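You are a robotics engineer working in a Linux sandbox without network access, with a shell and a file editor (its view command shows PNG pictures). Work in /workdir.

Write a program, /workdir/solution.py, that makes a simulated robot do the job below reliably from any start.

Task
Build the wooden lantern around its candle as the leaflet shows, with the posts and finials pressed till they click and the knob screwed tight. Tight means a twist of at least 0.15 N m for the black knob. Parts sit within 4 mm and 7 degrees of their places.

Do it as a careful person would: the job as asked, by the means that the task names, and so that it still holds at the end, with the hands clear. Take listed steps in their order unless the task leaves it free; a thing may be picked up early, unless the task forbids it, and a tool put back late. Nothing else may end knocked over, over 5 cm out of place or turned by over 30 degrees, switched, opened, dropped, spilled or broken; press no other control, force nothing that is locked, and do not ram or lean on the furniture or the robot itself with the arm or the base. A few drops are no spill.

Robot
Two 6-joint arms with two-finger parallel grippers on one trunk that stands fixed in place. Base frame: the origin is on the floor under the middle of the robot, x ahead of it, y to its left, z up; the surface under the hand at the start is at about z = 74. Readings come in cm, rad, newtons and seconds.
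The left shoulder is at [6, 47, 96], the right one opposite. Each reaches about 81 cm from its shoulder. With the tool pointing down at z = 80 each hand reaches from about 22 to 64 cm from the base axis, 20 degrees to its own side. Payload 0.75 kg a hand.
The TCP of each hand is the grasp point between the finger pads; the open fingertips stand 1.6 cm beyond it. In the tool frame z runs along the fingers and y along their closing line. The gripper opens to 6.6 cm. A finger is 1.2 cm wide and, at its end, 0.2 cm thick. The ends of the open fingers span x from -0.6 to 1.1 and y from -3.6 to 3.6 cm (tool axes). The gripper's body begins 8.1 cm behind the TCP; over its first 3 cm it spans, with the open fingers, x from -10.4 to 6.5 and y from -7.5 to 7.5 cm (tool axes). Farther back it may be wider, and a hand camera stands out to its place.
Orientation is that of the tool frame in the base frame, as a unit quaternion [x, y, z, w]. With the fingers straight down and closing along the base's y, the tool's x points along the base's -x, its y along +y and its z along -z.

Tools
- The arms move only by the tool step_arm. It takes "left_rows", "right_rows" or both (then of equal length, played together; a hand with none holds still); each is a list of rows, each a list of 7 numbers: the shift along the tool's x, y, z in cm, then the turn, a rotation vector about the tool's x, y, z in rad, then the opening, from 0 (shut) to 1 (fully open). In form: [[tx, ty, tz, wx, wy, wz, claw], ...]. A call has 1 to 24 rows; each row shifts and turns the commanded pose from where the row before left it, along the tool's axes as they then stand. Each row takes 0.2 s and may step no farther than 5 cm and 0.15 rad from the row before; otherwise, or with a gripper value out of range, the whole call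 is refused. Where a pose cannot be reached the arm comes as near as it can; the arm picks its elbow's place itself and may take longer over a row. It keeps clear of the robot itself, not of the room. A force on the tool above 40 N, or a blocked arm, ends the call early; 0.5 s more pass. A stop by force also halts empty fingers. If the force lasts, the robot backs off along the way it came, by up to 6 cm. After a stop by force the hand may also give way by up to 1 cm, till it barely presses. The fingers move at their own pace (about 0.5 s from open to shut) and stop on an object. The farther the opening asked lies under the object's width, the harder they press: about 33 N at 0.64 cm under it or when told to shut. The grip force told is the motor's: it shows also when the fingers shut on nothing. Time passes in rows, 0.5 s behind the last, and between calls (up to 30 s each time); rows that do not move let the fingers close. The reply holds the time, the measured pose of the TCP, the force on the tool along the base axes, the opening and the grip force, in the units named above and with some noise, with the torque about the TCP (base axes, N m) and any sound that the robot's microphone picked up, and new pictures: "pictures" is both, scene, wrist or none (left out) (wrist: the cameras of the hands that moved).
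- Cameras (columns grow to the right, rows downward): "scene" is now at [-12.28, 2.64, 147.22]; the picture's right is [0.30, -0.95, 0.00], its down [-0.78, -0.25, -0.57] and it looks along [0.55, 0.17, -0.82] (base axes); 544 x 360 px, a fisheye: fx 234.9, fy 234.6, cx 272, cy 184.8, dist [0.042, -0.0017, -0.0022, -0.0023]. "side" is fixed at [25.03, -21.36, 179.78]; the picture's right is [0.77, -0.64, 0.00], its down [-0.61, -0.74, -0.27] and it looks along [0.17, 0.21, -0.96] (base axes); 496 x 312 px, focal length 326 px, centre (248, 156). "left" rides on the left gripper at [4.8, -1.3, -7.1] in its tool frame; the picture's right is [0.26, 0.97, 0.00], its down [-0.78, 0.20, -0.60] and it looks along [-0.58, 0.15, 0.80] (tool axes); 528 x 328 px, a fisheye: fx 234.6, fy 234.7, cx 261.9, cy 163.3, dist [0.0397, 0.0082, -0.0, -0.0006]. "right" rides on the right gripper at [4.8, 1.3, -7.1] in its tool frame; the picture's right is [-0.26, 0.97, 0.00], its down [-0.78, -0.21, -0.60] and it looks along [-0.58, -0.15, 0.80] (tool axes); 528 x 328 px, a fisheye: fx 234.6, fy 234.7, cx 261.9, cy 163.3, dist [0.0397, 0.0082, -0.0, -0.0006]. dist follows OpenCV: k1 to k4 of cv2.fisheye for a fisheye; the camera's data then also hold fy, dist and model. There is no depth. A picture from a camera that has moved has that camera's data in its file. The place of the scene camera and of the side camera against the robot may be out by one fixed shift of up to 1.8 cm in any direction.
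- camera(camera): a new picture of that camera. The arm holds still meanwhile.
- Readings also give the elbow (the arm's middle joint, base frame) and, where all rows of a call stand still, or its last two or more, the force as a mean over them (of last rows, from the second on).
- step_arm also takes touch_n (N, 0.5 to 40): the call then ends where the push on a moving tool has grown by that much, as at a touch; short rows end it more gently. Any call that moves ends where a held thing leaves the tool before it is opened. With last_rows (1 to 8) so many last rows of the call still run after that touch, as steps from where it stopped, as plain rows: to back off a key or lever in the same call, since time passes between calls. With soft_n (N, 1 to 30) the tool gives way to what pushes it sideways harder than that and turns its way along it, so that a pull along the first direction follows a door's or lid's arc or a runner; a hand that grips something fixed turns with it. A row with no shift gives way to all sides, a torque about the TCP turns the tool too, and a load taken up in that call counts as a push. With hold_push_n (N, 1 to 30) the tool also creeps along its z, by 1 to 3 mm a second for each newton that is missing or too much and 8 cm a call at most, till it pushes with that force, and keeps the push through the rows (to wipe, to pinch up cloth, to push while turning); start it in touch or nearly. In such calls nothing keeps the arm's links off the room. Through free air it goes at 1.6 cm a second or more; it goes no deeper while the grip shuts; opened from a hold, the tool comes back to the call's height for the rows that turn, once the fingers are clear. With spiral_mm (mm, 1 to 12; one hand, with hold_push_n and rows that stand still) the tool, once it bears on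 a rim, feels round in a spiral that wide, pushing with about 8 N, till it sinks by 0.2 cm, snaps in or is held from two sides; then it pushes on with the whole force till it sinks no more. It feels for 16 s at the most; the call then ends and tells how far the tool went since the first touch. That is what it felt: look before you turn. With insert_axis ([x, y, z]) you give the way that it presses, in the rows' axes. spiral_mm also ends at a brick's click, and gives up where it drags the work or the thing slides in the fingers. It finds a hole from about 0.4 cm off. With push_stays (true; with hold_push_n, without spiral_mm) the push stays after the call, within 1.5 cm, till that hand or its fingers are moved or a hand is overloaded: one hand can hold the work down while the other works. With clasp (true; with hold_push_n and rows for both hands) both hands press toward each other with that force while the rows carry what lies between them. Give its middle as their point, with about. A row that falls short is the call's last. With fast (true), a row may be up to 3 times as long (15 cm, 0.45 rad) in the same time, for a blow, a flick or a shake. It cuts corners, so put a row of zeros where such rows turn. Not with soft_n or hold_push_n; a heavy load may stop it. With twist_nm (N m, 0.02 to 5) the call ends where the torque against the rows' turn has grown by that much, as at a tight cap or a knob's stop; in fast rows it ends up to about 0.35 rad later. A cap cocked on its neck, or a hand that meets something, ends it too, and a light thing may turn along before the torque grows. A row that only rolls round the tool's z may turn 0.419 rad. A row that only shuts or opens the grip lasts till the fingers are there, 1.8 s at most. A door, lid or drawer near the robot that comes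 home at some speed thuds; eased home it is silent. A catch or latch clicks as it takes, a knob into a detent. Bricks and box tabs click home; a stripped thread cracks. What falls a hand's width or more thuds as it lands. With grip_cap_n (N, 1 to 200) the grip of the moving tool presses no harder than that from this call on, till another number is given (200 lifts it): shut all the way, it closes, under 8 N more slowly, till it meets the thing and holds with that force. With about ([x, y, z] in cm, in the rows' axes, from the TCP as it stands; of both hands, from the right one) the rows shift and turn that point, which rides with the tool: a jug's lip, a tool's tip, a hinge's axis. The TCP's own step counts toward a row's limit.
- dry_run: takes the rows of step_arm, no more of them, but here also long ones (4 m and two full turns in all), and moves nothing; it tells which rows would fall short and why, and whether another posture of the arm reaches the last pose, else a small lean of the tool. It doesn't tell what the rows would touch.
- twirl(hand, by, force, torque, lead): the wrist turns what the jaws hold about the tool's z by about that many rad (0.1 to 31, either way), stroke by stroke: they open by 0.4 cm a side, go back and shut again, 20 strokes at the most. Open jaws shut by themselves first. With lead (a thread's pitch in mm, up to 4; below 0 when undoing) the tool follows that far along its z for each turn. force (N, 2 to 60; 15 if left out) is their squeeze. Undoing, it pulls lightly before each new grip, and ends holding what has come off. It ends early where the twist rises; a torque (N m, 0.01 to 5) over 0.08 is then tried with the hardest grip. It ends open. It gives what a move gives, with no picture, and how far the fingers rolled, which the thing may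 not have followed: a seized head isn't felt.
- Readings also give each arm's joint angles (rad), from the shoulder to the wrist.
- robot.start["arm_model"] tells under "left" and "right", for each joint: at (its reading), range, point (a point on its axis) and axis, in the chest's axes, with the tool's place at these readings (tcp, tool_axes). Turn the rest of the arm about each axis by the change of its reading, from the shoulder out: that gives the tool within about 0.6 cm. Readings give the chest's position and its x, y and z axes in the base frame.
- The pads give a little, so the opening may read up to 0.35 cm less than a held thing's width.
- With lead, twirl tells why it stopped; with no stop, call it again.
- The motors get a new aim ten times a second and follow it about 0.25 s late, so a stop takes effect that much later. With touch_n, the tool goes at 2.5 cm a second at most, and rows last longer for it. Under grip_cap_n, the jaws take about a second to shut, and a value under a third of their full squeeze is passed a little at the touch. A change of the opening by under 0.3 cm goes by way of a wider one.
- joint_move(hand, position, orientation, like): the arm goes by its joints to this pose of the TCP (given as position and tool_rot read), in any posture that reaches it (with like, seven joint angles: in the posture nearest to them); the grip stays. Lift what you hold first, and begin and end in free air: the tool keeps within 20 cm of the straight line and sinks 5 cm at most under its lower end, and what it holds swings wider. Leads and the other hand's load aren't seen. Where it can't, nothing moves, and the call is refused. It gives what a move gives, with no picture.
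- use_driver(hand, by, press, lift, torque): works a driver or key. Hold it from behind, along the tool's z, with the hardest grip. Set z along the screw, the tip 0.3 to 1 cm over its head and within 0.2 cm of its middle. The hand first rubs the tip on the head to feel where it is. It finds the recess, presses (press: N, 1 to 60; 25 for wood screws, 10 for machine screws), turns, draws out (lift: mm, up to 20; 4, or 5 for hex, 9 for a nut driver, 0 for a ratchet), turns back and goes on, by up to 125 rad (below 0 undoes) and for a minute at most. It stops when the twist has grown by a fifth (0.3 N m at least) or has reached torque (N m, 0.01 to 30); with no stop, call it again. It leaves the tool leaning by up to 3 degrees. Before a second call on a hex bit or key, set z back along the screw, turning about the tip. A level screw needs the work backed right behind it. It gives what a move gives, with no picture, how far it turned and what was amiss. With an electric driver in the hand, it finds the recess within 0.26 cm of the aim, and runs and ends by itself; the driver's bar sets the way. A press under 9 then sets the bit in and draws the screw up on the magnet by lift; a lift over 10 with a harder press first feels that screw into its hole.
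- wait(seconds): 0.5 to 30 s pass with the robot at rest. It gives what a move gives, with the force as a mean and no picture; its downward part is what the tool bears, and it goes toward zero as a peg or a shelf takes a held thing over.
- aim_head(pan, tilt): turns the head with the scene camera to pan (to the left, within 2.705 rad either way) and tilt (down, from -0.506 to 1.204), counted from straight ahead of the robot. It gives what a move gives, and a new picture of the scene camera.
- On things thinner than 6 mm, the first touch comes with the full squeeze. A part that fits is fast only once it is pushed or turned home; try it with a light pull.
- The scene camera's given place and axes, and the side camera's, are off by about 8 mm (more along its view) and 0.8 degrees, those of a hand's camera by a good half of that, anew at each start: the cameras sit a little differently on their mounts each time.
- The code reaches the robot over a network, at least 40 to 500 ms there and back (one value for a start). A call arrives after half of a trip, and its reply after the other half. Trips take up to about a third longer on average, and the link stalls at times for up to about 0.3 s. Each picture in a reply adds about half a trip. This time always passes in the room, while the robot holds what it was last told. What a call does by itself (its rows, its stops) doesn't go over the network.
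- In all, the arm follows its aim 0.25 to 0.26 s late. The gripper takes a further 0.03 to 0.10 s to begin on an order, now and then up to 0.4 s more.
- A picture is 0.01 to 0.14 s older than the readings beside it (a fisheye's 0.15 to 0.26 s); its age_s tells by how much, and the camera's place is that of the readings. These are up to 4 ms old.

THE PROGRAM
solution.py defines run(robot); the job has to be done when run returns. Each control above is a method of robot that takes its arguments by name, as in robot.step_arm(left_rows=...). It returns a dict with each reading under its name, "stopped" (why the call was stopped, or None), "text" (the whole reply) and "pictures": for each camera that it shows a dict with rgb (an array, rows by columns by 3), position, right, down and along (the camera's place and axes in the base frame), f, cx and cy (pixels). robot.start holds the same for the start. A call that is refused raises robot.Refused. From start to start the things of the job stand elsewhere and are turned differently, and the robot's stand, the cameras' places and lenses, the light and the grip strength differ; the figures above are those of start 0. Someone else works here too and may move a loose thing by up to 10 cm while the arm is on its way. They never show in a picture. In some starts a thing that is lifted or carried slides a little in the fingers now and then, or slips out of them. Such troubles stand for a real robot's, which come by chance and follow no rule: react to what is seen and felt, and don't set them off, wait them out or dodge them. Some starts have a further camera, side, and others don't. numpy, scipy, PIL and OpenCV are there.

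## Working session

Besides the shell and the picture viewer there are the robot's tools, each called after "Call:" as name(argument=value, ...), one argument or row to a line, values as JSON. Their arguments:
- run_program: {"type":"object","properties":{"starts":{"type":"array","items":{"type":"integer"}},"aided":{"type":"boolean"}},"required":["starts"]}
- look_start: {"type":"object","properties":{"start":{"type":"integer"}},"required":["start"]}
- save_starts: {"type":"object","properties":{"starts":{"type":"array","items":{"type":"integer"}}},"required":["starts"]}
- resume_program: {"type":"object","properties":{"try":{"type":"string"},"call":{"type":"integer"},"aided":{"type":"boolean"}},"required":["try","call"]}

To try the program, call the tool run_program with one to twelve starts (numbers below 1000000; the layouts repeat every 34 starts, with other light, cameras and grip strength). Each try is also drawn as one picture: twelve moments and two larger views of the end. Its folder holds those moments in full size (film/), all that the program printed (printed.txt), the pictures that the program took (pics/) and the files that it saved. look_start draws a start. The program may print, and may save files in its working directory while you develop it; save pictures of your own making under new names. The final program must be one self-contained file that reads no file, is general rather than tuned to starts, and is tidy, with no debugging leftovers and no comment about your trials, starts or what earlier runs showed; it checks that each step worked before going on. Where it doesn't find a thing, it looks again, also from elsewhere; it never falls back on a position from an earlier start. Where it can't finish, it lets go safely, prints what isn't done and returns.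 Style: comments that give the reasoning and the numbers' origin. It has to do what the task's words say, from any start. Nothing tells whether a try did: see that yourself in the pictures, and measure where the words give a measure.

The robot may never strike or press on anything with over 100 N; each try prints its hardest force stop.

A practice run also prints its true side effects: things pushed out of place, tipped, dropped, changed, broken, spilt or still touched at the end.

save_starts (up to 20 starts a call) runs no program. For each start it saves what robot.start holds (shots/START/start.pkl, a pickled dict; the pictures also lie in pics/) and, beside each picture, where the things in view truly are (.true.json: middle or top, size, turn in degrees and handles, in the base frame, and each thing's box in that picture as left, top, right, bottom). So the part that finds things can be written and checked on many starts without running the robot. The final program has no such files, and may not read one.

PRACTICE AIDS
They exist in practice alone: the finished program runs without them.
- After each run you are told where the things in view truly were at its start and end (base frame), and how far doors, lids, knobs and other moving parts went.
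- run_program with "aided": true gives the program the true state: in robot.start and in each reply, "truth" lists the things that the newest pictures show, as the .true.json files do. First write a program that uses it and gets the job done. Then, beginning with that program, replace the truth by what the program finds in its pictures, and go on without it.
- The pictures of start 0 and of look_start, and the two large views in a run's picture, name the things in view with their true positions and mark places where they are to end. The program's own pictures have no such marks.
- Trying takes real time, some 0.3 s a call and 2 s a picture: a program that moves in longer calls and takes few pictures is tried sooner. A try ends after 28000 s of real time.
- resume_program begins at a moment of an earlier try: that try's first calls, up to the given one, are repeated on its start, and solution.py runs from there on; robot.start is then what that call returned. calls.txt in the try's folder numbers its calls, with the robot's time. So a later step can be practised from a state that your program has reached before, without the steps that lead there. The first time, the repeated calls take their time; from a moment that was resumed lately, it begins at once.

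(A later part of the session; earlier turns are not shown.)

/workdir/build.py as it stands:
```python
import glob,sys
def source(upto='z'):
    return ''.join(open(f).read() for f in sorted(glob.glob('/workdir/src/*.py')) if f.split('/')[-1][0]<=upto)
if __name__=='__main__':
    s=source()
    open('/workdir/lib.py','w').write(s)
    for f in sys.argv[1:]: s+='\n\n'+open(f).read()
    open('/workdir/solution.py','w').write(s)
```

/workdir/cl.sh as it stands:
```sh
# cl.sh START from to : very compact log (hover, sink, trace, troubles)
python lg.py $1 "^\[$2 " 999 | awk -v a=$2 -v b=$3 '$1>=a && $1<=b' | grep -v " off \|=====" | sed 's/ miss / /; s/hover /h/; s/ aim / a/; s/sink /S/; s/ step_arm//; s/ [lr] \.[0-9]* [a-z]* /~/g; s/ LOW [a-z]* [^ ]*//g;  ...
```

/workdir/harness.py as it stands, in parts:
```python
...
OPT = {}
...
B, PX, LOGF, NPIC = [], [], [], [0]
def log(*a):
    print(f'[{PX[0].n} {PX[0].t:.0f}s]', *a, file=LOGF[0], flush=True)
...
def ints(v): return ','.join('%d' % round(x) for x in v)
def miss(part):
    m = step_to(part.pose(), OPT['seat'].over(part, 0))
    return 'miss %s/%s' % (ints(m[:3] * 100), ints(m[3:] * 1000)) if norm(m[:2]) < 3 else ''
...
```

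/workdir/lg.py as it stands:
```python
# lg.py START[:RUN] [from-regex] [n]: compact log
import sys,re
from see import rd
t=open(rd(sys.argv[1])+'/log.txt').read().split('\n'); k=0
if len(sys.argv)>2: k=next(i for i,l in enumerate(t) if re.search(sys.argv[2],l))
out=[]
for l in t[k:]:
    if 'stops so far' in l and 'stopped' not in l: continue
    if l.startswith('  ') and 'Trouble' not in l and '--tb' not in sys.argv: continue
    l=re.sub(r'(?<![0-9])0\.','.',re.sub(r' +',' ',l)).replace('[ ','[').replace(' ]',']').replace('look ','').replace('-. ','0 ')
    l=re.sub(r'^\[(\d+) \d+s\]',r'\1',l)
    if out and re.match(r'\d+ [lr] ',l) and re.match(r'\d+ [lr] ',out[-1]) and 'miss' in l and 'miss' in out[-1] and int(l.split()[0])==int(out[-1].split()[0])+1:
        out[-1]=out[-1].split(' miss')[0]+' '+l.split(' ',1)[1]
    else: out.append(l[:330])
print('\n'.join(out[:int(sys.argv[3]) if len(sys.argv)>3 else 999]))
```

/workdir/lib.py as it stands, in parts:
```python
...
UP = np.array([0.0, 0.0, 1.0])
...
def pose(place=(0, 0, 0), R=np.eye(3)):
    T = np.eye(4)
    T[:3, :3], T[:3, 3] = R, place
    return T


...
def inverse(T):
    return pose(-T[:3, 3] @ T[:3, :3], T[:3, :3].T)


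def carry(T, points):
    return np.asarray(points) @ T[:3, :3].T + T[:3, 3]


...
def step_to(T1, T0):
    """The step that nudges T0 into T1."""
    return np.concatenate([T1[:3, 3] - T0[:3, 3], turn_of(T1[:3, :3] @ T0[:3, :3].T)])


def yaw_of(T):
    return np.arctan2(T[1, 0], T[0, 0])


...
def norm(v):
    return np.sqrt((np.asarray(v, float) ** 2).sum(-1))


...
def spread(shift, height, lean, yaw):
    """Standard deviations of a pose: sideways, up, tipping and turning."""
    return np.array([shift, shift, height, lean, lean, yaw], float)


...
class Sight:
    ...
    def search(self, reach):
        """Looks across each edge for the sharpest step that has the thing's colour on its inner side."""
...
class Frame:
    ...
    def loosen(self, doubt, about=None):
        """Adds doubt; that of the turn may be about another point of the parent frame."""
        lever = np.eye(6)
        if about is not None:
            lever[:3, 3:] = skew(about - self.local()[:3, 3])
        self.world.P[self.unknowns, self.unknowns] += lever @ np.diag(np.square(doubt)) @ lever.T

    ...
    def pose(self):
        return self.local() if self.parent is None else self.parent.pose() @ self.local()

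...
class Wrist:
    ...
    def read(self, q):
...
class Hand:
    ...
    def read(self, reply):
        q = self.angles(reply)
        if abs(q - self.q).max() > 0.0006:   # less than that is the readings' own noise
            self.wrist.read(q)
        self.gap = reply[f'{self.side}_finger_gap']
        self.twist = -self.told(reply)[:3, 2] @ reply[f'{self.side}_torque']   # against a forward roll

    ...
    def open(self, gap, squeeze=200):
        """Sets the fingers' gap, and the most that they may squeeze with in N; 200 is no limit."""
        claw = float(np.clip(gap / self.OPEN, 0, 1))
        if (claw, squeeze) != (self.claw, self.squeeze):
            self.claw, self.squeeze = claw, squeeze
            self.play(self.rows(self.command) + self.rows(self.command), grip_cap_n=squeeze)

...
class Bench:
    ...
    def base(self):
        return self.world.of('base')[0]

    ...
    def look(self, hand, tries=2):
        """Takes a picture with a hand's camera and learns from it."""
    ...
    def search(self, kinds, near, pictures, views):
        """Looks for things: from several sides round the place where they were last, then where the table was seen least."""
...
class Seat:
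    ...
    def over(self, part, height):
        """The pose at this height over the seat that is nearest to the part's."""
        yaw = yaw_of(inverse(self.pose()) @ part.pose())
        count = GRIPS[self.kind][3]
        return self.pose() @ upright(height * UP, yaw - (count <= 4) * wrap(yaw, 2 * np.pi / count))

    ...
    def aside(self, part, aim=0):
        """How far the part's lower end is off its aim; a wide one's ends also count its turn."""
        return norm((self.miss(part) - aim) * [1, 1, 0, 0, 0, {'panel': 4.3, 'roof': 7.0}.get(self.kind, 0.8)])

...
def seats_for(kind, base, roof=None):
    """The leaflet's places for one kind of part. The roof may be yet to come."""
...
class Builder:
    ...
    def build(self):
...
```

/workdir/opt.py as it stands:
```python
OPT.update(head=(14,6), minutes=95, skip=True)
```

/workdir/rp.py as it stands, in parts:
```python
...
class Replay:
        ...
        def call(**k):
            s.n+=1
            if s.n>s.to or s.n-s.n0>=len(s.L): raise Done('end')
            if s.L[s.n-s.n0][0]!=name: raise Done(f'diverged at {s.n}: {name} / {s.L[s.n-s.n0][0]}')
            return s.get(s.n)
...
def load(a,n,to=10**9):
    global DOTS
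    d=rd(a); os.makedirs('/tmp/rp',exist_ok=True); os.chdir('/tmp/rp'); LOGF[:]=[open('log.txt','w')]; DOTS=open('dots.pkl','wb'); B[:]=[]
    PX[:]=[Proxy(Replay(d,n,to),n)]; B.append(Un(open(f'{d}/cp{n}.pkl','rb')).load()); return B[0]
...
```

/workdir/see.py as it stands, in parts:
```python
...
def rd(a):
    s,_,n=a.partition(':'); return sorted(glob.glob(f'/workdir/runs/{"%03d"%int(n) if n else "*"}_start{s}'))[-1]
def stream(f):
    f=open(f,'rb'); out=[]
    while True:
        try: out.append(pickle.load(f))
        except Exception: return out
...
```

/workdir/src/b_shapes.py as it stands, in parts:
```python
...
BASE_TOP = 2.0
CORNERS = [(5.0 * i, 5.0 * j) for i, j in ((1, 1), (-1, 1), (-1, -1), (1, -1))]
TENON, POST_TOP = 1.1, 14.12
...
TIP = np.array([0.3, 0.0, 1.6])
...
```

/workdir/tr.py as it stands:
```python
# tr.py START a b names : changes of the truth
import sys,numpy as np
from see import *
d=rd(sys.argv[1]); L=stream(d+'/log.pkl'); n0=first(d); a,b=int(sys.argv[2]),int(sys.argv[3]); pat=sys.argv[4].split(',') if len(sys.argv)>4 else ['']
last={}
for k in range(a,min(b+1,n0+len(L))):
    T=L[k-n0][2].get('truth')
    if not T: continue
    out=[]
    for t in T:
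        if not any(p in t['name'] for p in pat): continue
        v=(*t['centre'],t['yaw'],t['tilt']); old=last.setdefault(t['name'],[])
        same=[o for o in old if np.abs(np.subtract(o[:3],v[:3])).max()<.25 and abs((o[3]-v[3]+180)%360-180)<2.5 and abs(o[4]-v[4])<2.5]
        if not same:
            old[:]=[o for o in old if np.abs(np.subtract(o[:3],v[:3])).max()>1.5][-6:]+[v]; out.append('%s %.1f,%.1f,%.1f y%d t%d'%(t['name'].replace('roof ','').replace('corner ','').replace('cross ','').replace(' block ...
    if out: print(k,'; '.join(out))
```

```bash
cd /workdir; python lg.py 71 "^\[458 " 130 | cut -c1-130 | tail -n 118
```

```text
477 l .87 pane .72/40 r .84 pane .83/63 miss -1,-3,1331/3,-2,-4 in -5,0,-4
479 sink .52 up .30 miss -3,1,1297/-1,-3,-2
480 l .87 pane .76/41 r .86 pane .94/64 miss -5,2,1295/-2,0,-8 in -6,2,-5
482 hover 2 miss -4,-2,1318/4,0,1 aim 2,-6
483 l .89 pane .83/41 r .86 pane .96/64 miss -2,-2,1321/5,-2,1 in -6,1,-4
485 sink .57 up .38 miss 9,-3,1305/-4,-3,3
486 l .86 pane .78/41 r .85 pane .95/64 miss 5,-1,1302/-2,-2,2 in -3,3,-2
488 hover 3 miss 7,-5,1310/-2,-2,5 aim 1,-4
489 l .88 pane .78/41 r .87 pane .95/64 miss 8,-10,1311/-4,-4,7 in -6,2,-5
491 hover 4 miss 4,-6,1332/1,-2,1 aim 1,-4
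492 l .88 pane .78/41 r .86 pane .94/62 miss 5,-5,1334/1,-3,0 in -6,2,-5
494 sink .57 up .35 miss -1,-7,1301/-6,1,3
495 l .87 pane .78/41 r .86 pane 1.00/63 miss -3,-3,1300/-4,3,1 in -5,4,-4
497 hover 5 miss -7,-2,1314/-3,1,0 aim -5,-3
498 l .87 pane .76/41 r .86 pane .99/64 miss -6,-5,1317/-3,1,-1 in -6,4,-4
500 sink .57 up .34 miss 1,-11,1301/-11,-3,3
501 l .85 pane .76/41 r .85 pane .94/64 miss -1,-8,1301/-9,-3,6 in -4,3,-3
503 hover 6 miss -12,-1,1347/0,1,-6 aim -2,5
504 l .89 pane .80/41 r .85 pane .95/63 miss -10,-4,1347/-1,1,-10 in -6,4,-4
506 hover 7 miss 1,9,1309/-2,-1,-1 aim -2,5
507 l .86 pane .73/41 r .86 pane .94/64 miss 1,6,1312/-3,-2,-1 in -8,5,-5
509 sink .57 up .28 miss 4,2,1294/-9,-4,2
510 l .87 pane .78/41 r .85 pane .95/63 miss 2,8,1295/-6,-4,3 in -5,4,-4
512 hover 8 miss -1,-4,1318/0,2,0 aim 2,0
513 l .85 pane .76/41 r .86 pane .97/64 miss 2,-10,1318/-1,1,1 in -7,5,-5
515 sink .54 up .36 miss 5,-7,1302/-7,-1,2
516 l .87 pane .78/41 r .85 pane .97/64 miss 7,-6,1304/-6,-3,3 in -6,4,-4
518 hover 9 miss -4,3,1314/-4,1,2 aim -8,1
519 l .87 pane .76/41 r .86 pane .97/64 miss -9,6,1313/-3,2,-1 in -6,4,-4
521 sink .54 up .27 miss -4,3,1293/-8,0,1
522 l .86 pane .71/41 r .86 pane .98/63 miss -2,1,1294/-9,-2,2 in -7,4,-5
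524 hover 10 miss 0,0,1312/-1,-1,10 aim -10,-1
525 l .89 pane .78/41 r .87 pane .94/64 miss -2,-2,1313/0,-1,10 in -7,3,-5
527 sink .55 up .31 miss -2,2,1297/-5,-3,11
528 l .87 pane .76/41 r .86 pane .94/63 miss -2,0,1298/-5,-4,16 in -7,2,-5
530 hover 11 miss 6,2,1313/-1,0,14 aim 2,4
531 l .89 pane .78/41 r .87 pane .95/62 miss 6,1,1316/-1,0,12 in -7,0,-5
533 sink .57 up .30 miss 8,1,1296/-6,-3,14
534 l .87 pane .76/41 r .86 pane .94/63 miss 5,4,1294/-4,-1,13 in -5,0,-3
536 hover 12 miss 11,17,1318/3,1,11 aim 12,9
537 l .89 pane .83/41 r .86 pane .98/62 miss 12,16,1318/3,-1,11 in -5,0,-4
539 sink .55 up .32 miss 13,17,1299/-1,-3,12
540 l .89 pane .78/41 r .85 pane .87/63 miss 11,14,1301/0,-2,13 in -4,-1,-3
542 hover 13 miss -10,15,1333/6,1,-1 aim -4,3
543 l .89 pane .76/41 r .86 pane .96/63 miss -8,13,1334/4,0,-6 in -6,0,-4
545 sink .55 up .33 miss 2,-5,1300/-10,-5,-13
546 l .87 pane .71/41 r .87 pane .95/64 miss 0,-4,1300/-10,-5,-11 in -6,0,-5
548 hover 14 miss -7,-5,1329/1,-1,-3 aim -6,-5
549 l .86 pane .76/41 r .87 pane .96/63 miss -4,-7,1330/2,-3,-2 in -6,0,-4
551 sink .55 up .36 miss -2,-8,1302/-5,0,1
552 l .88 pane .73/41 r .87 pane .95/62 miss -6,-10,1303/-6,1,-1 in -6,1,-5
554 hover 15 miss 9,2,1312/-4,4,8 aim 9,9
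555 l .88 pane .73/41 r .87 pane .95/62 miss 9,2,1314/-3,3,9 in -5,-1,-4
557 sink .56 up .30 miss 8,1,1297/-8,0,8
558 l .87 pane .76/41 r .85 pane .95/63 miss 6,2,1294/-6,1,11 in -4,0,-3
560 hover 16 miss 3,3,1336/1,5,-1 aim 12,2
561 l .87 pane .76/41 r .86 pane .95/61 miss 4,2,1339/1,4,-1 in -4,-1,-3
563 sink .57 up .33 miss 14,1,1300/-7,-1,8
564 l .88 pane .78/41 r .86 pane .95/63 miss 11,-2,1297/-8,0,8 in -5,1,-3
566 hover 17 miss 7,13,1322/2,-3,-4 aim 5,10
567 l .88 pane .80/41 r .86 pane .95/62 miss 10,15,1326/3,-5,-4 in -4,0,-3
569 sink .58 up .30 miss 10,7,1296/-6,-2,-10
570 l .87 pane .78/41 r .87 pane .95/63 miss 4,7,1296/-4,1,-11 in -3,0,-1
572 hover 18 miss -11,15,1316/3,2,14 aim -6,8
573 l .89 pane .78/41 r .86 pane .94/64 miss -7,18,1315/5,-1,12 in -1,-1,0
575 sink .53 up .24 miss 7,11,1291/-3,-8,6
576 l .88 pane .80/41 r .86 pane .86/63 miss 6,7,1293/-4,-8,11 in -2,-2,-1
578 hover 19 miss -9,9,1334/-5,3,9 aim -10,10
579 l .87 pane .72/40 r .87 pane .94/61 miss -4,4,1335/-7,1,9 in -3,-2,-2
581 sink .55 up .19 miss 4,1,1286/-9,0,11
582 l .87 pane .65/40 r .86 pane .87/63 miss -2,5,1286/-6,0,11 in -1,-2,0
584 hover 20 miss 0,6,1309/-3,-1,9 aim -7,1
585 l .88 pane .75/40 r .87 pane .94/64 miss 1,2,1310/-4,-3,9 in -2,-2,-1
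587 sink .55 up .30 miss 11,-5,1297/-10,-7,10
588 l .86 pane .73/41 r .87 pane .91/64 miss 9,-3,1299/-8,-6,13 in 1,-5,1
590 hover 21 miss -14,-6,1320/1,-1,4 aim -11,-6
591 l .88 pane .80/40 r .86 pane .97/63 miss -14,-8,1320/0,-1,-2 in -1,-3,-1
593 sink .54 up .34 miss -3,-7,1301/-5,-3,0
594 l .85 pane .76/41 r .87 pane .99/64 miss -4,-6,1300/-4,-1,-2 in -1,-1,0
596 hover 22 miss -11,6,1311/3,2,14 aim -13,0
597 l .89 pane .76/41 r .88 pane .98/64 miss -11,6,1312/5,1,13 in 0,-3,1
599 sink .56 up .17 miss -4,7,1283/-4,-1,9
600 l .87 pane .68/41 r .87 pane 1.00/63 miss -5,3,1283/-5,-2,8 in -1,-1,0
602 sink .70 up .83 miss 9,-2,1279/-14,-9,11
603 l .88 pane .76/41 r .86 pane .87/63 miss -2,2,1280/-11,-2,14 in 3,-4,3
605 hover 0 miss 4,-1,1335/2,-2,1 aim 2,-6
606 trace panel .71 1,2,14,0,-3,-2
606 l .89 pane .79/42 r .87 pane .93/62 miss 12,-1,1336/0,-6,3 in 3,-3,0
608 hover 1 miss 2,-16,1302/-8,0,-5 aim 2,-6
609 hover 2 miss 4,-3,1301/-3,2,2 aim 2,-6
610 trace panel .79 1,2,20,0,1,-2
610 l .89 pane .83/42 r .86 pane .80/61 miss 8,-12,1282/-1,1,4 in 4,19,2
612 hover 3 miss 1,-8,1286/-2,2,0 aim 2,-6
613 l .88 pane .74/42 r .87 pane .92/62 miss 3,-7,1295/-3,1,0 in 2,13,0
615 sink .63 up .41 miss 10,-8,1284/-10,-6,2
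616 l .87 pane .81/42 r .86 pane .87/63 miss 8,-7,1290/-10,-6,4 in 1,9,0
618 hover 4 miss -5,8,1289/5,0,3 aim -2,-2
619 l .89 pane .88/42 r .88 pane .97/63 miss -1,8,1293/4,-3,1 in 1,7,-1
621 sink .58 up .37 miss 12,-3,1281/-3,-9,-1
622 l .90 pane .86/42 r .87 pane .94/63 miss 3,-2,1283/0,-4,0 in 4,4,2
624 hover 5 miss -1,-1,1286/3,1,-1 aim 2,1
625 l .89 pane .83/42 r .88 pane .97/63 miss 4,1,1289/6,-3,0 in 8,1,5
627 sink .57 up .41 miss 8,0,1285/-2,-7,5
628 l .86 pane .71/42 r .87 pane .90/63 miss 5,-2,1285/-2,-5,5 in 8,0,5
630 hover 6 miss -7,4,1289/-1,0,-7 aim -10,0
631 l .88 pane .71/42 r .88 pane .95/63 miss -5,7,1287/1,-3,-9 in 9,0,6
633 sink .53 up .33 miss 2,0,1277/-5,-7,-7
634 l .88 pane .79/42 r .88 pane .94/63 miss -3,4,1278/1,-4,-4 in 17,-2,12
636 hover 7 miss -9,6,1289/2,1,-2 aim -4,2
637 l .85 pane .69/42 r .87 pane .94/63 miss -3,5,1292/3,-3,-3 in 17,-3,13
639 sink .57 up .43 miss 4,0,1287/-4,-8,0
640 l .86 pane .74/42 r .87 pane .90/63 miss 4,0,1286/-2,-9,5 in 19,-4,14
642 hover 8 miss -5,11,1295/2,0,2 aim 0,2
643 l .87 pane .74/42 r .87 pane .95/63 miss -3,9,1296/2,-1,-1 in 19,-4,14
645 sink .56 up .44 miss 6,-2,1288/-4,-4,-1
646 l .87 pane .74/42 r .87 pane .95/63 miss 4,1,1289/-2,-3,2 in 21,-5,16
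648 hover 9 miss -4,-8,1317/-3,1,3 aim -8,-1
649 l .87 pane .69/42 r .87 pane .93/64 miss -7,-6,1319/0,1,3 in 25,-7,19
```

```bash
cd /workdir; sh cl.sh 71 649 748 60; cat see.py | head -60; python tr.py 71 300 760 post
```

```text
649~.69/42~.93/64 -7,-6,1319/0,1,3|651 S.56 up .50 -9,-3,1294/-7,-1,6|652~.71/42~.95/63 -7,-2,1293/-7,-1,5|654 h10 -11,-4,1299/-2,0,8 a-7,-1|655~.71/42~.98/62 -11,-7,1305/-2,-1,8|657 S.60 up .56 -1,-16,1300/-14,-6,11|658~.81/42~.91/63 0,-17,1299/-14,-6,13|660 h11 6,7,1297/-1,-2,12 a4,10|661~.74/42~.94/63 8,4,1297/-1,-2,11|663 S.55 up .44 15,1,1288/-9,-7,15|664~.76/42~.84/63 5,2,1288/-7,-1,15|666 h12 13,6,1300/-4,-1,7 a14,10|667~.76/42~.92/63 16,3,1303/-5,-3,7|669 S.57 up .61 17,-2,1305/-12,-6,9|670~.79/42~.92/63 19,2,1306/-9,-7,11|672 h13 -7,20,1285/5,1,-2 a-6,10|673~.69/42~.98/63 -4,15,1285/3,-2,-5|675 S.54 up .39 2,10,1283/-3,-5,-4|676~.69/42~.94/63 -1,12,1282/2,-2,-2|678 h14 -13,-3,1300/-2,5,-3 a-6,-7|679~.71/41~.94/64 -8,-4,1303/0,2,-5|681 S.58 up .55 5,-9,1299/-8,-5,-3|682~.70/40~.94/64 1,-3,1298/-6,-3,-2|684 h15 7,5,1292/-1,0,7 a6,5|685~.79/39~.90/63 10,0,1294/-2,-1,7|687 S.56 up .49 10,-2,1294/-10,-5,10|688~.78/40~.91/64 9,1,1295/-7,-4,10|690 h16 10,6,1299/-1,-2,5 a8,-1|691~.79/38~.88/64 11,2,1299/0,-1,4|693 S.54 up .56 15,-6,1300/-11,-5,9|694~.79/38~.91/63 14,-4,1300/-9,-5,11|696 h17 -3,3,1309/-3,4,-13 a2,11|697~.76/38~.94/63 5,3,1309/-2,0,-13|699 S.55 up .47 4,3,1292/-8,-3,-8|700~.66/38~.95/63 2,2,1290/-6,0,-9|702 h18 -6,15,1286/2,-4,8 a-8,11|703~.76/38~.95/63 2,10,1289/0,-7,10|705 S.57 up .40 5,3,1284/-8,-10,14|706~.79/38~.90/63 0,6,1284/-5,-7,11|708 h19 -8,13,1296/-3,-2,9 a-7,11|709~.82/38~.86/64 -4,12,1297/-2,-4,11|711 S.56 up .18 -2,10,1263/-5,-6,12|712~.84/38~.83/64 -3,9,1263/-3,-6,12|714 h20 -13,-5,1319/0,5,6 a-3,0|715~.76/38~.93/64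 -8,-9,1311/-2,3,3|717 S.46 up .47 8,-9,1291/-12,-3,6|718~.77/39~.83/63 0,-9,1300/-11,1,6|720 h21 1,-4,1306/1,-2,11 a-3,-3|721~.89/38~.91/64 5,-6,1307/1,-5,11|723 S.56 up .53 8,1,1298/-5,-11,14|724~.79/38~.91/64 7,-2,1298/-6,-10,13|726 h22 -5,1,1300/3,-2,4 a-9,0|727~.71/38~.98/64 -3,2,1301/4,-5,3|729 S.56 up .12 -7,6,1256/-4,-2,3|730~.76/38~.94/62 -9,2,1257/-4,0,3|732 S.70 up .20 -6,0,1195/-6,-1,8|733 S1.00 up .44 -7,5,1119/-7,-2,5|734 S1.50 up -.01 -9,11,923/-2,2,4|735 S1.50 up .04 -11,13,777/-2,2,6|736 S1.50 up .02 -8,20,625/-1,0,7|737 S1.50 up -.01 -14,15,471/-1,1,10|738 S1.50 up .01 -10,13,323/-6,-1,6|739 S1.50 up -.01 -9,10,172/-7,-2,6|740 S1.50 up .00 -16,16,22/-4,4,7|741 S.42 up .18 -11,13,-2/-4,2,7|742~.58/12~.95/18 4,-12,8/-17,-4,10|747~1.00/24 |748~1.00/24 |748 left panel -2,0,1/-1,-4,5|748 plan panel left cost .0 tilt .1 open 1.9 lean .00 [53.86|
# see.py START[:RUN] call call ... [--raw] [--crop=x0,y0,x1,y1] [--sc=2] [--cols=2]: pictures with the fitted edges
import sys,pickle,glob,os,cv2,numpy as np
from PIL import Image
from tools import sheet
def rd(a):
    s,_,n=a.partition(':'); return sorted(glob.glob(f'/workdir/runs/{"%03d"%int(n) if n else "*"}_start{s}'))[-1]
def stream(f):
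    f=open(f,'rb'); out=[]
    while True:
        try: out.append(pickle.load(f))
        except Exception: return out
def first(d): return int(open(d+'/log.txt').readline()[1:].split()[0])
def pics(d):
    L=stream(d+'/log.pkl'); n0=first(d); out={}
    for c in('left','right','scene','side'):
        F=sorted(glob.glob(f'{d}/pics/*_{c}.png'),key=lambda f:int(os.path.basename(f).split('_')[0])); use=[k for k,e in enumerate(L) if c in e[2]['pictures']]
        for k,f in zip(use[::-1],F[::-1]): out.setdefault(n0+k,{})[c]=f
    return L,n0,out
if __name__=='__main__':
    o=dict(a[2:].partition('=')[::2] for a in sys.argv if a.startswith('--')); A=[a for a in sys.argv[1:] if not a.startswith('--')]
    ims=[]; lab=[]; sc=float(o.get('sc',1.5))
    for a in A:
        if a[0]=='s' or a is A[0]: d=rd(a.lstrip('s')); L,n0,P=pics(d); D={e[0]:e for e in stream(d+'/dots.pkl')}; continue
        n=int(a); f=list(P[n].values())[0]; im=np.array(Image.open(f).convert('RGB')); h,w=im.shape[:2]
        if 'gamma' in o: im=(255*(im/255)**float(o['gamma'])).astype(np.uint8)
        im=cv2.resize(im,None,fx=sc,fy=sc,interpolation=cv2.INTER_CUBIC)
        if n in D and 'raw' not in o:
            free=np.unpackbits(D[n][3])[:h*w].reshape(h,w); cs,_=cv2.findContours(cv2.resize(free,None,fx=sc,fy=sc,interpolation=0),cv2.RETR_LIST,cv2.CHAIN_APPROX_SIMPLE); cv2.drawContours(im,cs,-1,(90,90,255),1)
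            for u,v,g in D[n][2]: cv2.circle(im,(int(((u+.5)*sc-.5)*16),int(((v+.5)*sc-.5)*16)),14,(0,255,255) if g else (255,0,0),-1,cv2.LINE_AA,4)
        if 'crop' in o: x0,y0,x1,y1=(int(float(v)*sc) for v in o['crop'].split(',')); im=im[y0:y1,x0:x1]
        ims.append(im); lab.append(n)
    sheet(ims,int(o.get('cols',2)),'/workdir/v/a.png',1,lab)
300 post 40.0,-0.4,82.3 y-177 t0; post 30.1,-1.0,82.3 y-178 t0; post 39.5,9.6,82.3 y92 t0; post 59.6,21.5,82.0 y-90 t0
303 post 59.5,21.6,84.3 y-89 t0
305 post 31.8,8.6,98.1 y-173 t1
306 post 29.2,8.8,84.8 y-178 t1
309 post 29.6,9.0,83.6 y-178 t0
318 post 29.5,9.0,83.1 y-178 t0
319 post 29.5,9.0,82.4 y-178 t0
```

```bash
cd /workdir; python see.py 71 495 496 646 647 --cols=2 --sc=1.5
```

```text
(no output)
```

View /workdir/v/a.png

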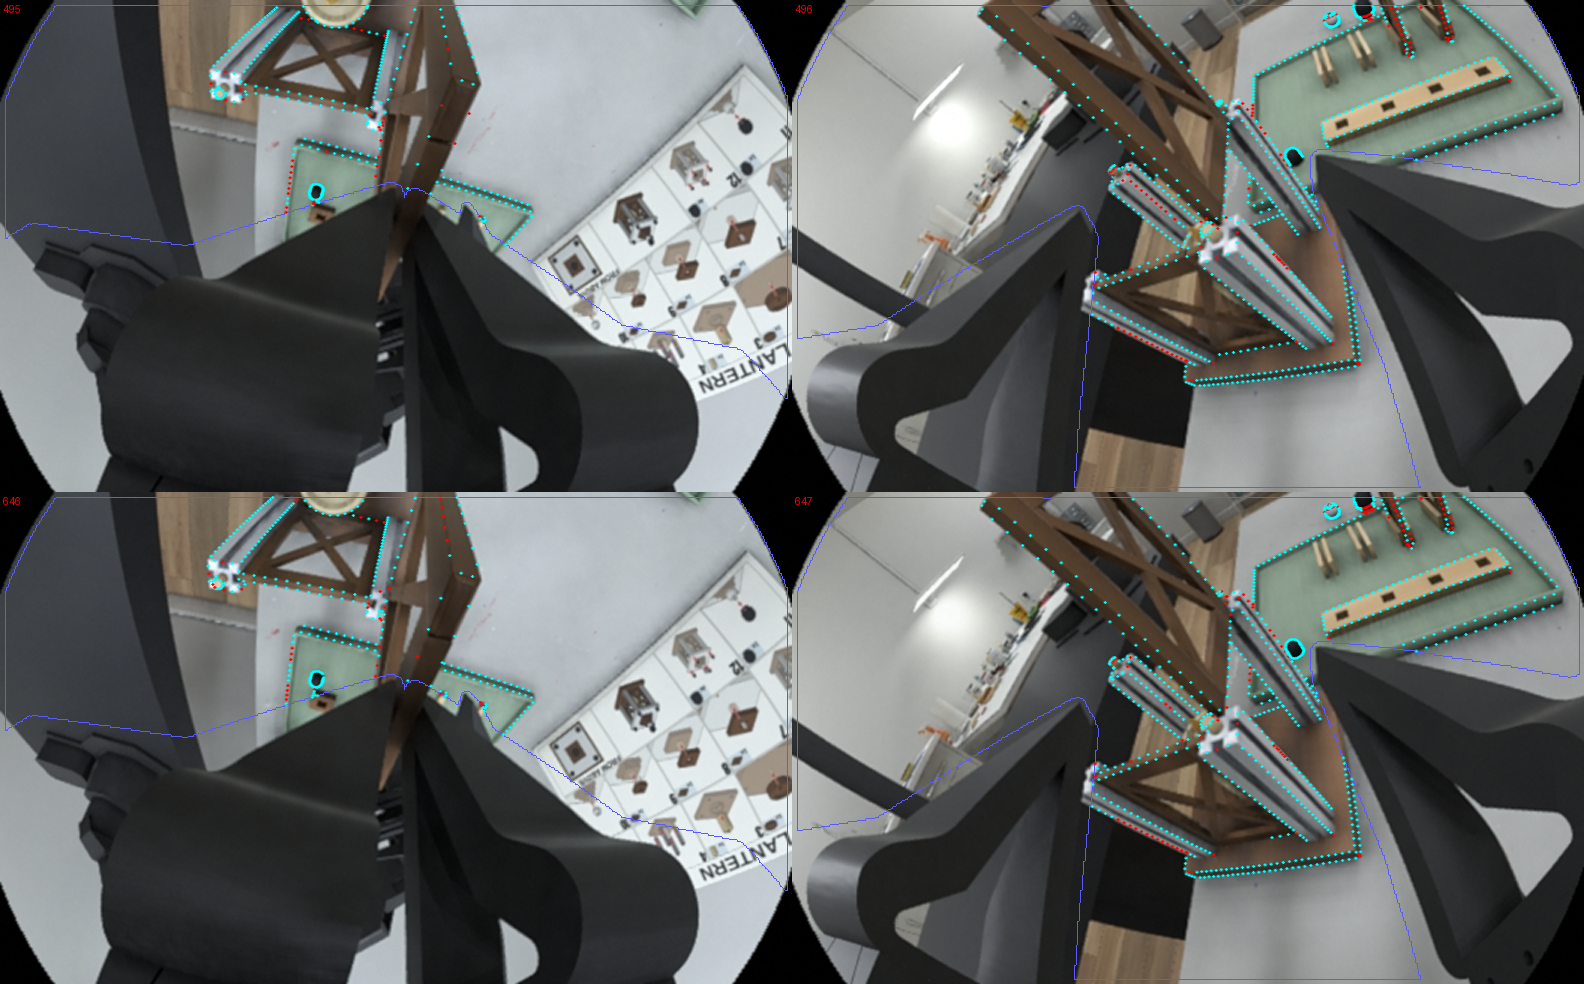

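```bash
cd /workdir; cat rp.py; cat > u50.py <<'E'
import sys; from see import *
d=rd('71'); L=stream(d+'/log.pkl')
for k in (477,478,495,730):
    print(k,[(t['name'][-14:],t['centre'],t['yaw'],t['tilt']) for t in L[k][2]['truth'] if any(p in t['name'] for p in ('post','panel','base'))])
print(L[477][2]['truth'][0])
E
python u50.py
```

```text
# replay of a recorded run through the present code: replay('42', from_cp, to_call) -> builder, {call: picture}
import build,sys,time,pickle,os,glob,traceback,types
from see import rd,pics
from PIL import Image
src=build.source()+'\n'+open('/workdir/harness.py').read().replace("exec(open('/workdir/opt.py').read())","")
exec(compile(src,'/workdir/lib_rp','exec')); open('/workdir/lib_rp','w').write(src)
class Done(BaseException): pass
class Replay:
    class Refused(Exception): pass
    def __init__(s,d,n,to):
        s.L,s.n0,s.P=pics(d); s.n=n; s.to=to; s.start=s.get(n)
    def get(s,n):
        r=dict(s.L[n-s.n0][2]); r['pictures']={c:{**p,'rgb':np.array(Image.open(s.P[n][c]).convert('RGB'))} for c,p in r['pictures'].items()}; return r
    def __getattr__(s,name):
        def call(**k):
            s.n+=1
            if s.n>s.to or s.n-s.n0>=len(s.L): raise Done('end')
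            if s.L[s.n-s.n0][0]!=name: raise Done(f'diverged at {s.n}: {name} / {s.L[s.n-s.n0][0]}')
            return s.get(s.n)
        return call
def load(a,n,to=10**9):
    global DOTS
    d=rd(a); os.makedirs('/tmp/rp',exist_ok=True); os.chdir('/tmp/rp'); LOGF[:]=[open('log.txt','w')]; DOTS=open('dots.pkl','wb'); B[:]=[]
    PX[:]=[Proxy(Replay(d,n,to),n)]; B.append(Un(open(f'{d}/cp{n}.pkl','rb')).load()); return B[0]
SEEN={}
def keep(p,bench,hand,*a,**k): p.poses={t:t.pose() for t in bench.world.things}; p.hand=hand.pose(); p.rgb=PX[0].r.get(PX[0].n)['pictures'][hand.side]['rgb']; SEEN[PX[0].n]=p
hook(Bench,'look',None,keep)
def replay(a,n,to=10**9):
    b=load(a,n,to); SEEN.clear()
    try: b.build()
    except (Done,Trouble) as e: print('stopped',PX[0].n,repr(e))
    os.chdir('/workdir'); return b,dict(SEEN)
477 [('lantern base', [34.8, 4.3, 75.3], -87.0, 0), ('cross panel', [35.0, -0.7, 82.4], -177.0, 0), ('cross panel', [39.8, 4.4, 95.7], -87.0, 0), ('cross panel', [54.4, 34.5, 80.9], -90.0, 0), ('cross panel', [59.6, 34.5, 80.9], -90.0, 0), ('corner post', [40.1, -0.4, 82.3], -177.0, 0), ('corner post', [30.1, -1.0, 82.3], -178.0, 0), ('corner post', [39.5, 9.6, 82.3], 92.0, 0), ('corner post', [29.5, 9.0, 82.3], -178.0, 0)]
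478 [('lantern base', [34.8, 4.3, 75.3], -87.0, 0), ('cross panel', [35.0, -0.7, 82.4], -177.0, 0), ('cross panel', [39.8, 4.4, 95.7], -87.0, 0), ('cross panel', [54.4, 34.5, 80.9], -90.0, 0), ('cross panel', [59.6, 34.5, 80.9], -90.0, 0), ('corner post', [40.1, -0.4, 82.3], -177.0, 0), ('corner post', [30.1, -1.0, 82.3], -178.0, 0), ('corner post', [39.5, 9.6, 82.3], 92.0, 0), ('corner post', [29.5, 9.0, 82.3], -178.0, 0)]
495 [('lantern base', [34.8, 4.3, 75.3], -87.0, 0), ('cross panel', [35.0, -0.7, 82.4], -177.0, 0), ('cross panel', [39.8, 4.4, 95.4], -86.0, 0), ('cross panel', [54.4, 34.5, 80.9], -90.0, 0), ('cross panel', [59.6, 34.5, 80.9], -90.0, 0), ('corner post', [40.1, -0.4, 82.3], -177.0, 0), ('corner post', [30.1, -1.0, 82.3], -178.0, 0), ('corner post', [39.5, 9.6, 82.3], 92.0, 0), ('corner post', [29.5, 9.0, 82.3], -178.0, 0)]
730 [('lantern base', [34.8, 4.3, 75.3], -87.0, 0), ('cross panel', [35.0, -0.7, 82.4], -177.0, 0), ('cross panel', [39.8, 4.5, 94.9], -87.0, 0), ('cross panel', [54.4, 34.5, 80.9], -90.0, 0), ('cross panel', [59.6, 34.5, 80.9], -90.0, 0), ('corner post', [40.1, -0.5, 82.3], -177.0, 0), ('corner post', [30.1, -1.0, 82.3], -178.0, 0), ('corner post', [39.5, 9.5, 82.3], 92.0, 0), ('corner post', [29.5, 9.0, 82.3], -178.0, 0)]
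{'name': 'lantern base', 'centre': [34.8, 4.3, 75.3], 'size': [14.5, 14.5, 2.7], 'yaw': -87.0, 'tilt': 0, 'foot_top_z': [74.0, 76.7]}
```

```bash
cd /workdir; export OMP_NUM_THREADS=1 OPENBLAS_NUM_THREADS=1; cat > u51.py <<'E'
from rp import *
import re
for run in sorted(glob.glob('/workdir/runs/02[12]_start*')):
    t=open(run+'/log.txt').read().split('\n'); a=run.split('start')[1]+':'+run.split('/')[-1][:3]
    idx=[i for i,l in enumerate(t) if '=====' in l]
    for i,j in zip(idx,idx[1:]):
        if '===== panel' not in t[i]: continue
        n1=int(t[j][1:].split()[0]); n0=int(t[i][1:].split()[0])
        try: b=load(a,n1)
        except Exception as e: print(a,'x',e); break
        if not b.fitted or b.fitted[-1].kind!='panel' or n1-n0<15: continue
        p=b.fitted[-1]; T=p.pose(); R=T[:3,:3]; base=b.bench.base
        posts=sorted([q for q in b.fitted if q.kind=='post'],key=lambda q:norm(q.pose()[:2,3]-T[:2,3]))[:2]
        offs=[]
        for q in posts:
            top=carry(q.pose(),POST_TOP*UP); c=min((carry(base.pose(),np.array([*c,BASE_TOP-TENON+POST_TOP])) for c in CORNERS),key=lambda c:norm(c-top)); offs.append((top-c)@R)
        tries=[]; 
        for k in range(i,j):
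            m=re.search(r'sink ([\d.]+) up (-?[\d.]+) miss (-?\d+),(-?\d+),(\d+)/(-?\d+),(-?\d+),(-?\d+)',t[k])
            if m and int(m[5])>1000:
                v=np.array([int(m[3]),int(m[4]),0])@R; tries.append((float(m[1]),int(m[5]),v[0],v[1],int(m[8]),int(m[6]),int(m[7])))
        first=next((k for k,x in enumerate(tries) if x[1]<1272),len(tries)-1)
        tilt=re.search(r'tilt (\S+)',next(l for l in t[i:j] if 'plan' in l))[1]
        x=tries[first]
        print(a,n0,'tilt',tilt,'sinks',first,'entry along %d across %d yaw %d'%x[2:5],'tops',ints(offs[0][:2]*100),ints(offs[1][:2]*100),'yaw %.0f'%np.degrees(yaw_of(T)),'tried',' '.join('%d,%d,%d'%x[2:5] for x in tries[:min(first,5)]))
E
python u51.py 2>&1 | cut -c1-170
```

```text
40:021 302 tilt 1.0 sinks 1 entry along -3 across -9 yaw 0 tops -1,0 5,-2 yaw 175 tried -3,-3,3
40:021 342 tilt 0.7 sinks 2 entry along -4 across -2 yaw 5 tops 0,0 2,3 yaw 86 tried 3,-11,-3 0,-4,-2
40:021 390 tilt 0.4 sinks 3 entry along 10 across 0 yaw -4 tops 1,3 5,7 yaw 86 tried 4,-5,0 -14,-5,1 10,-4,-1
40:021 453 tilt 0.6 sinks 0 entry along -5 across -11 yaw -2 tops 2,-3 7,-5 yaw 176 tried 
43:021 349 tilt 0.4 sinks 0 entry along -4 across -1 yaw 4 tops 0,0 -2,-1 yaw -96 tried 
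43:021 394 tilt 0.4 sinks 3 entry along 6 across 13 yaw -6 tops -1,0 -7,1 yaw -6 tried 1,-16,2 9,-2,-2 1,2,0
43:021 454 tilt 0.1 sinks 8 entry along 0 across -5 yaw 12 tops 2,-2 5,-1 yaw 176 tried -5,13,0 -3,8,-2 -9,6,2 0,-6,-4 -5,0,4
43:021 541 tilt 0.1 sinks 0 entry along 3 across -6 yaw 4 tops 1,5 2,2 yaw 83 tried 
Traceback (most recent call last):
  File "/workdir/u51.py", line 25, in <module>
    print(a,n0,'tilt',tilt,'sinks',first,'entry along %d across %d yaw %d'%x[2:5],'tops',ints(offs[0][:2]*100),ints(offs[1][:2]*100),'yaw %.0f'%np.degrees(yaw_of(T)),'tri
                                                                                                                    ~~~~^^^
IndexError: list index out of range
```

```bash
cd /workdir; export OMP_NUM_THREADS=1 OPENBLAS_NUM_THREADS=1; sed -i 's/        x=tries\[first\]/        if not tries: continue\n        x=tries[first]/; s/02\[12\]_start/022_start/' u51.py; python u51.py 2>&1 | cut -c1-150
```

```text
68:022 377 tilt 0.7 sinks 1 entry along -2 across 3 yaw -2 tops -3,-5 0,-5 yaw -128 tried -1,7,4
68:022 420 tilt 0.4 sinks 3 entry along -11 across 11 yaw 0 tops -5,0 -7,2 yaw -38 tried 11,-3,1 3,-8,3 -1,7,-2
68:022 472 tilt 0.2 sinks 6 entry along -2 across 0 yaw -5 tops 6,0 8,-5 yaw 143 tried -5,14,3 -1,1,0 4,-2,0 -4,10,1 -6,-12,-3
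68:022 549 tilt 0.2 sinks 3 entry along 9 across -2 yaw -1 tops 2,6 4,7 yaw 52 tried 5,-4,-1 5,-12,3 6,-14,2
69:022 x [Errno 2] No such file or directory: '/workdir/runs/022_start69/cp761.pkl'
70:022 338 tilt 0.6 sinks 12 entry along -7 across 5 yaw 10 tops -3,3 -2,3 yaw -1 tried 1,0,-6 -1,-4,-1 4,-5,-1 -4,-8,-4 0,-3,-1
70:022 451 tilt 0.4 sinks 2 entry along 11 across 16 yaw 1 tops -3,-2 -3,-2 yaw -91 tried -2,-1,3 11,15,2
70:022 500 tilt 0.1 sinks 1 entry along 1 across 4 yaw -2 tops -3,-7 -3,-1 yaw -91 tried 2,9,0
70:022 544 tilt 0.3 sinks 3 entry along 2 across 5 yaw -1 tops 2,-2 6,-2 yaw 179 tried -1,8,-3 11,0,2 -6,2,-2
71:022 325 tilt 0.6 sinks 16 entry along -14 across 1 yaw 10 tops -1,4 -1,6 yaw 3 tried -1,-12,-6 7,-9,3 -5,-1,-1 -8,2,-1 3,-1,1
71:022 458 tilt 0.3 sinks 37 entry along 10 across 1 yaw 12 tops 5,9 8,7 yaw 93 tried 1,2,-2 -3,-8,3 -6,1,3 -11,0,3 1,-4,2
71:022 748 tilt 0.1 sinks 2 entry along 8 across -2 yaw 0 tops 7,9 3,6 yaw 92 tried 2,-5,5 3,0,-2
71:022 803 tilt 0.2 sinks 3 entry along 4 across -12 yaw -1 tops 6,-5 6,-2 yaw -177 tried 1,26,-1 7,29,-4 -7,21,-3
72:022 491 tilt 1.3 sinks 0 entry along -2 across 1 yaw 4 tops 8,-2 3,6 yaw 76 tried 
72:022 528 tilt 1.2 sinks 1 entry along 9 across -8 yaw 3 tops -2,-7 7,-2 yaw 166 tried -9,13,-4
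72:022 577 tilt 0.7 sinks 2 entry along -3 across -9 yaw -1 tops 6,-4 6,-4 yaw 165 tried -7,3,0 0,5,0
72:022 629 tilt 0.7 sinks 5 entry along 8 across 5 yaw -1 tops 2,4 3,5 yaw 76 tried 7,8,2 -7,-1,1 -3,-3,3 -5,1,1 4,5,0
73:022 760 tilt 0.0 sinks 2 entry along 2 across 0 yaw -2 tops -1,-4 0,1 yaw -147 tried -9,10,-2 6,-11,-4
73:022 811 tilt 0.0 sinks 2 entry along -3 across 3 yaw -4 tops 4,-1 0,0 yaw 122 tried -1,6,-2 2,3,-2
73:022 860 tilt 0.0 sinks 0 entry along 3 across 3 yaw 2 tops 1,0 4,-1 yaw 122 tried 
73:022 900 tilt 0.0 sinks 0 entry along -2 across -5 yaw -3 tops 1,0 4,-1 yaw 122 tried 
Traceback (most recent call last):
  File "/workdir/u51.py", line 23, in <module>
    tilt=re.search(r'tilt (\S+)',next(l for l in t[i:j] if 'plan' in l))[1]
                                 ~~~~^^^^^^^^^^^^^^^^^^^^^^^^^^^^^^^^^^
StopIteration
```

```bash
cd /workdir; export OMP_NUM_THREADS=1 OPENBLAS_NUM_THREADS=1; cat > u52.py <<'E'
from rp import *
import re
def one(a,n0,rigid):
    d=rd(a); t=open(d+'/log.txt').read().split('\n')
    i=next(k for k,l in enumerate(t) if l.startswith('[%d '%n0) and '===== panel' in l); j=next(k for k in range(i+1,len(t)) if '=====' in t[k])
    sinks=[(int(l[1:].split()[0]),int(m[5]),float(m[2])) for l in t[i:j] for m in [re.search(r'sink ([\d.]+) up (-?[\d.]+) miss (-?\d+),(-?\d+),(\d+)/',l)] if m and int(m[5])>1000]
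    end=next(k for k,x in enumerate(sinks) if x[1]<1272); sinks=sinks[:end+1]
    h0=next(int(l[1:].split()[0]) for l in t[i:j] if 'hover' in l)
    b=load(a,n0,h0-1); w=b.world
    if rigid:
        for q in b.fitted:
            if q.kind=='post':
                seat=min(seats_for('post',b.bench.base),key=lambda s:s.aside(q)); want=step_to(inverse(b.bench.base.pose())@seat.over(q,0),q.nominal)
                u=q.unknowns; K=w.P[:,u]@np.linalg.inv(w.P[u,u]+np.diag(spread(.005,.01,.0004,.004)**2)); w.x=w.x+K@(want-w.x[u]); w.P=w.P-K@w.P[u]
    try: b.build()
    except (Done,Trouble) as e: pass
    R_=PX[0].r; R_.to=10**9; R_.n=h0-1; PX[0].n=h0-1
    hand=b.bench.hands['left']; part=hand.held; seat=OPT['seat']; out=[]; S={s[0]:s for s in sinks}
    while R_.n<=sinks[-1][0]+1:
        name,kw=R_.L[R_.n+1-R_.n0][:2]
        if name=='camera':
            b.bench.look(b.bench.hands[kw['camera']])
            if R_.n-2 in S: out[-1]=seat.miss(part)
        else:
            hand.call(name)
            if R_.n in S:
                out.append(seat.miss(part)); part.loosen([0.04, 0.02, 0.06, 0.008, 0.02, 0.008], about=TIP / 2); b.bench.base.loosen(spread(0.15, 0.002, 0.0002, 0.015))
    R=part.pose()[:3,:3]; sg=1
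    f=lambda m:'%d,%d,%d'%(*(100*m[:3]@R)[:2].round(),round(1000*m[5]))
    out=np.array(out); os.chdir('/workdir')
    print(a,n0,'rigid' if rigid else 'loose','entry',f(out[-1]),'| fails',' '.join(f(m) for m in out[:-1][:14]),flush=True)
for a,n0 in eval(sys.argv[1]):
    for rigid in (0,1): one(a,n0,rigid)
E
(python u52.py "[('71',458),('68',420),('68',549),('72',577),('70',451)]" > /tmp/o1 2>&1 &  python u52.py "[('71',325),('70',338),('71',803),('68',472),('72',629),('71',748)]" > /tmp/o2 2>&1; wait); cut -c1-200 /tmp/o1 /tmp/o2
```

```text
71 458 loose entry 8,5,6 | fails 3,5,-8 -1,-5,2 -3,3,-1 -9,1,2 7,-3,3 -7,-6,0 1,3,1 0,2,15 4,-5,14 14,-11,13 -3,0,-7 -9,6,0 1,-7,10 -2,-11,8
71 458 rigid entry -15,-7,12 | fails 2,4,-7 -2,-6,3 -4,2,0 -9,0,6 6,-5,8 -8,-8,4 0,1,4 -1,0,16 3,-7,14 13,-13,13 -4,-1,-7 -10,5,0 1,-8,11 -3,-12,8
68 420 loose entry -9,10,0 | fails 7,-2,2 6,-10,0 1,7,-1
68 420 rigid entry -7,10,1 | fails 10,-3,3 8,-10,1 3,7,0
68 549 loose entry 10,-2,-1 | fails 2,-2,-7 7,-10,4 6,-7,1
68 549 rigid entry 10,-4,0 | fails 3,-4,-6 7,-11,5 6,-8,1
72 577 loose entry -1,-7,-3 | fails -8,5,-3 4,6,-1
72 577 rigid entry -3,-6,-4 | fails -10,6,-4 2,7,-3
70 451 loose entry 11,17,2 | fails -3,-1,2 11,15,3
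70 451 rigid entry 10,17,2 | fails -5,-1,1 10,15,3
Traceback (most recent call last):
  File "/workdir/u52.py", line 33, in <module>
    for rigid in (0,1): one(a,n0,rigid)
                        ~~~^^^^^^^^^^^^
  File "/workdir/u52.py", line 9, in one
    b=load(a,n0,h0-1); w=b.world
  File "/workdir/rp.py", line 24, in load
    PX[:]=[Proxy(Replay(d,n,to),n)]; B.append(Un(open(f'{d}/cp{n}.pkl','rb')).load()); return B[0]
                                                 ~~~~^^^^^^^^^^^^^^^^^^^^^^^
FileNotFoundError: [Errno 2] No such file or directory: '/workdir/runs/022_start71/cp325.pkl'
```

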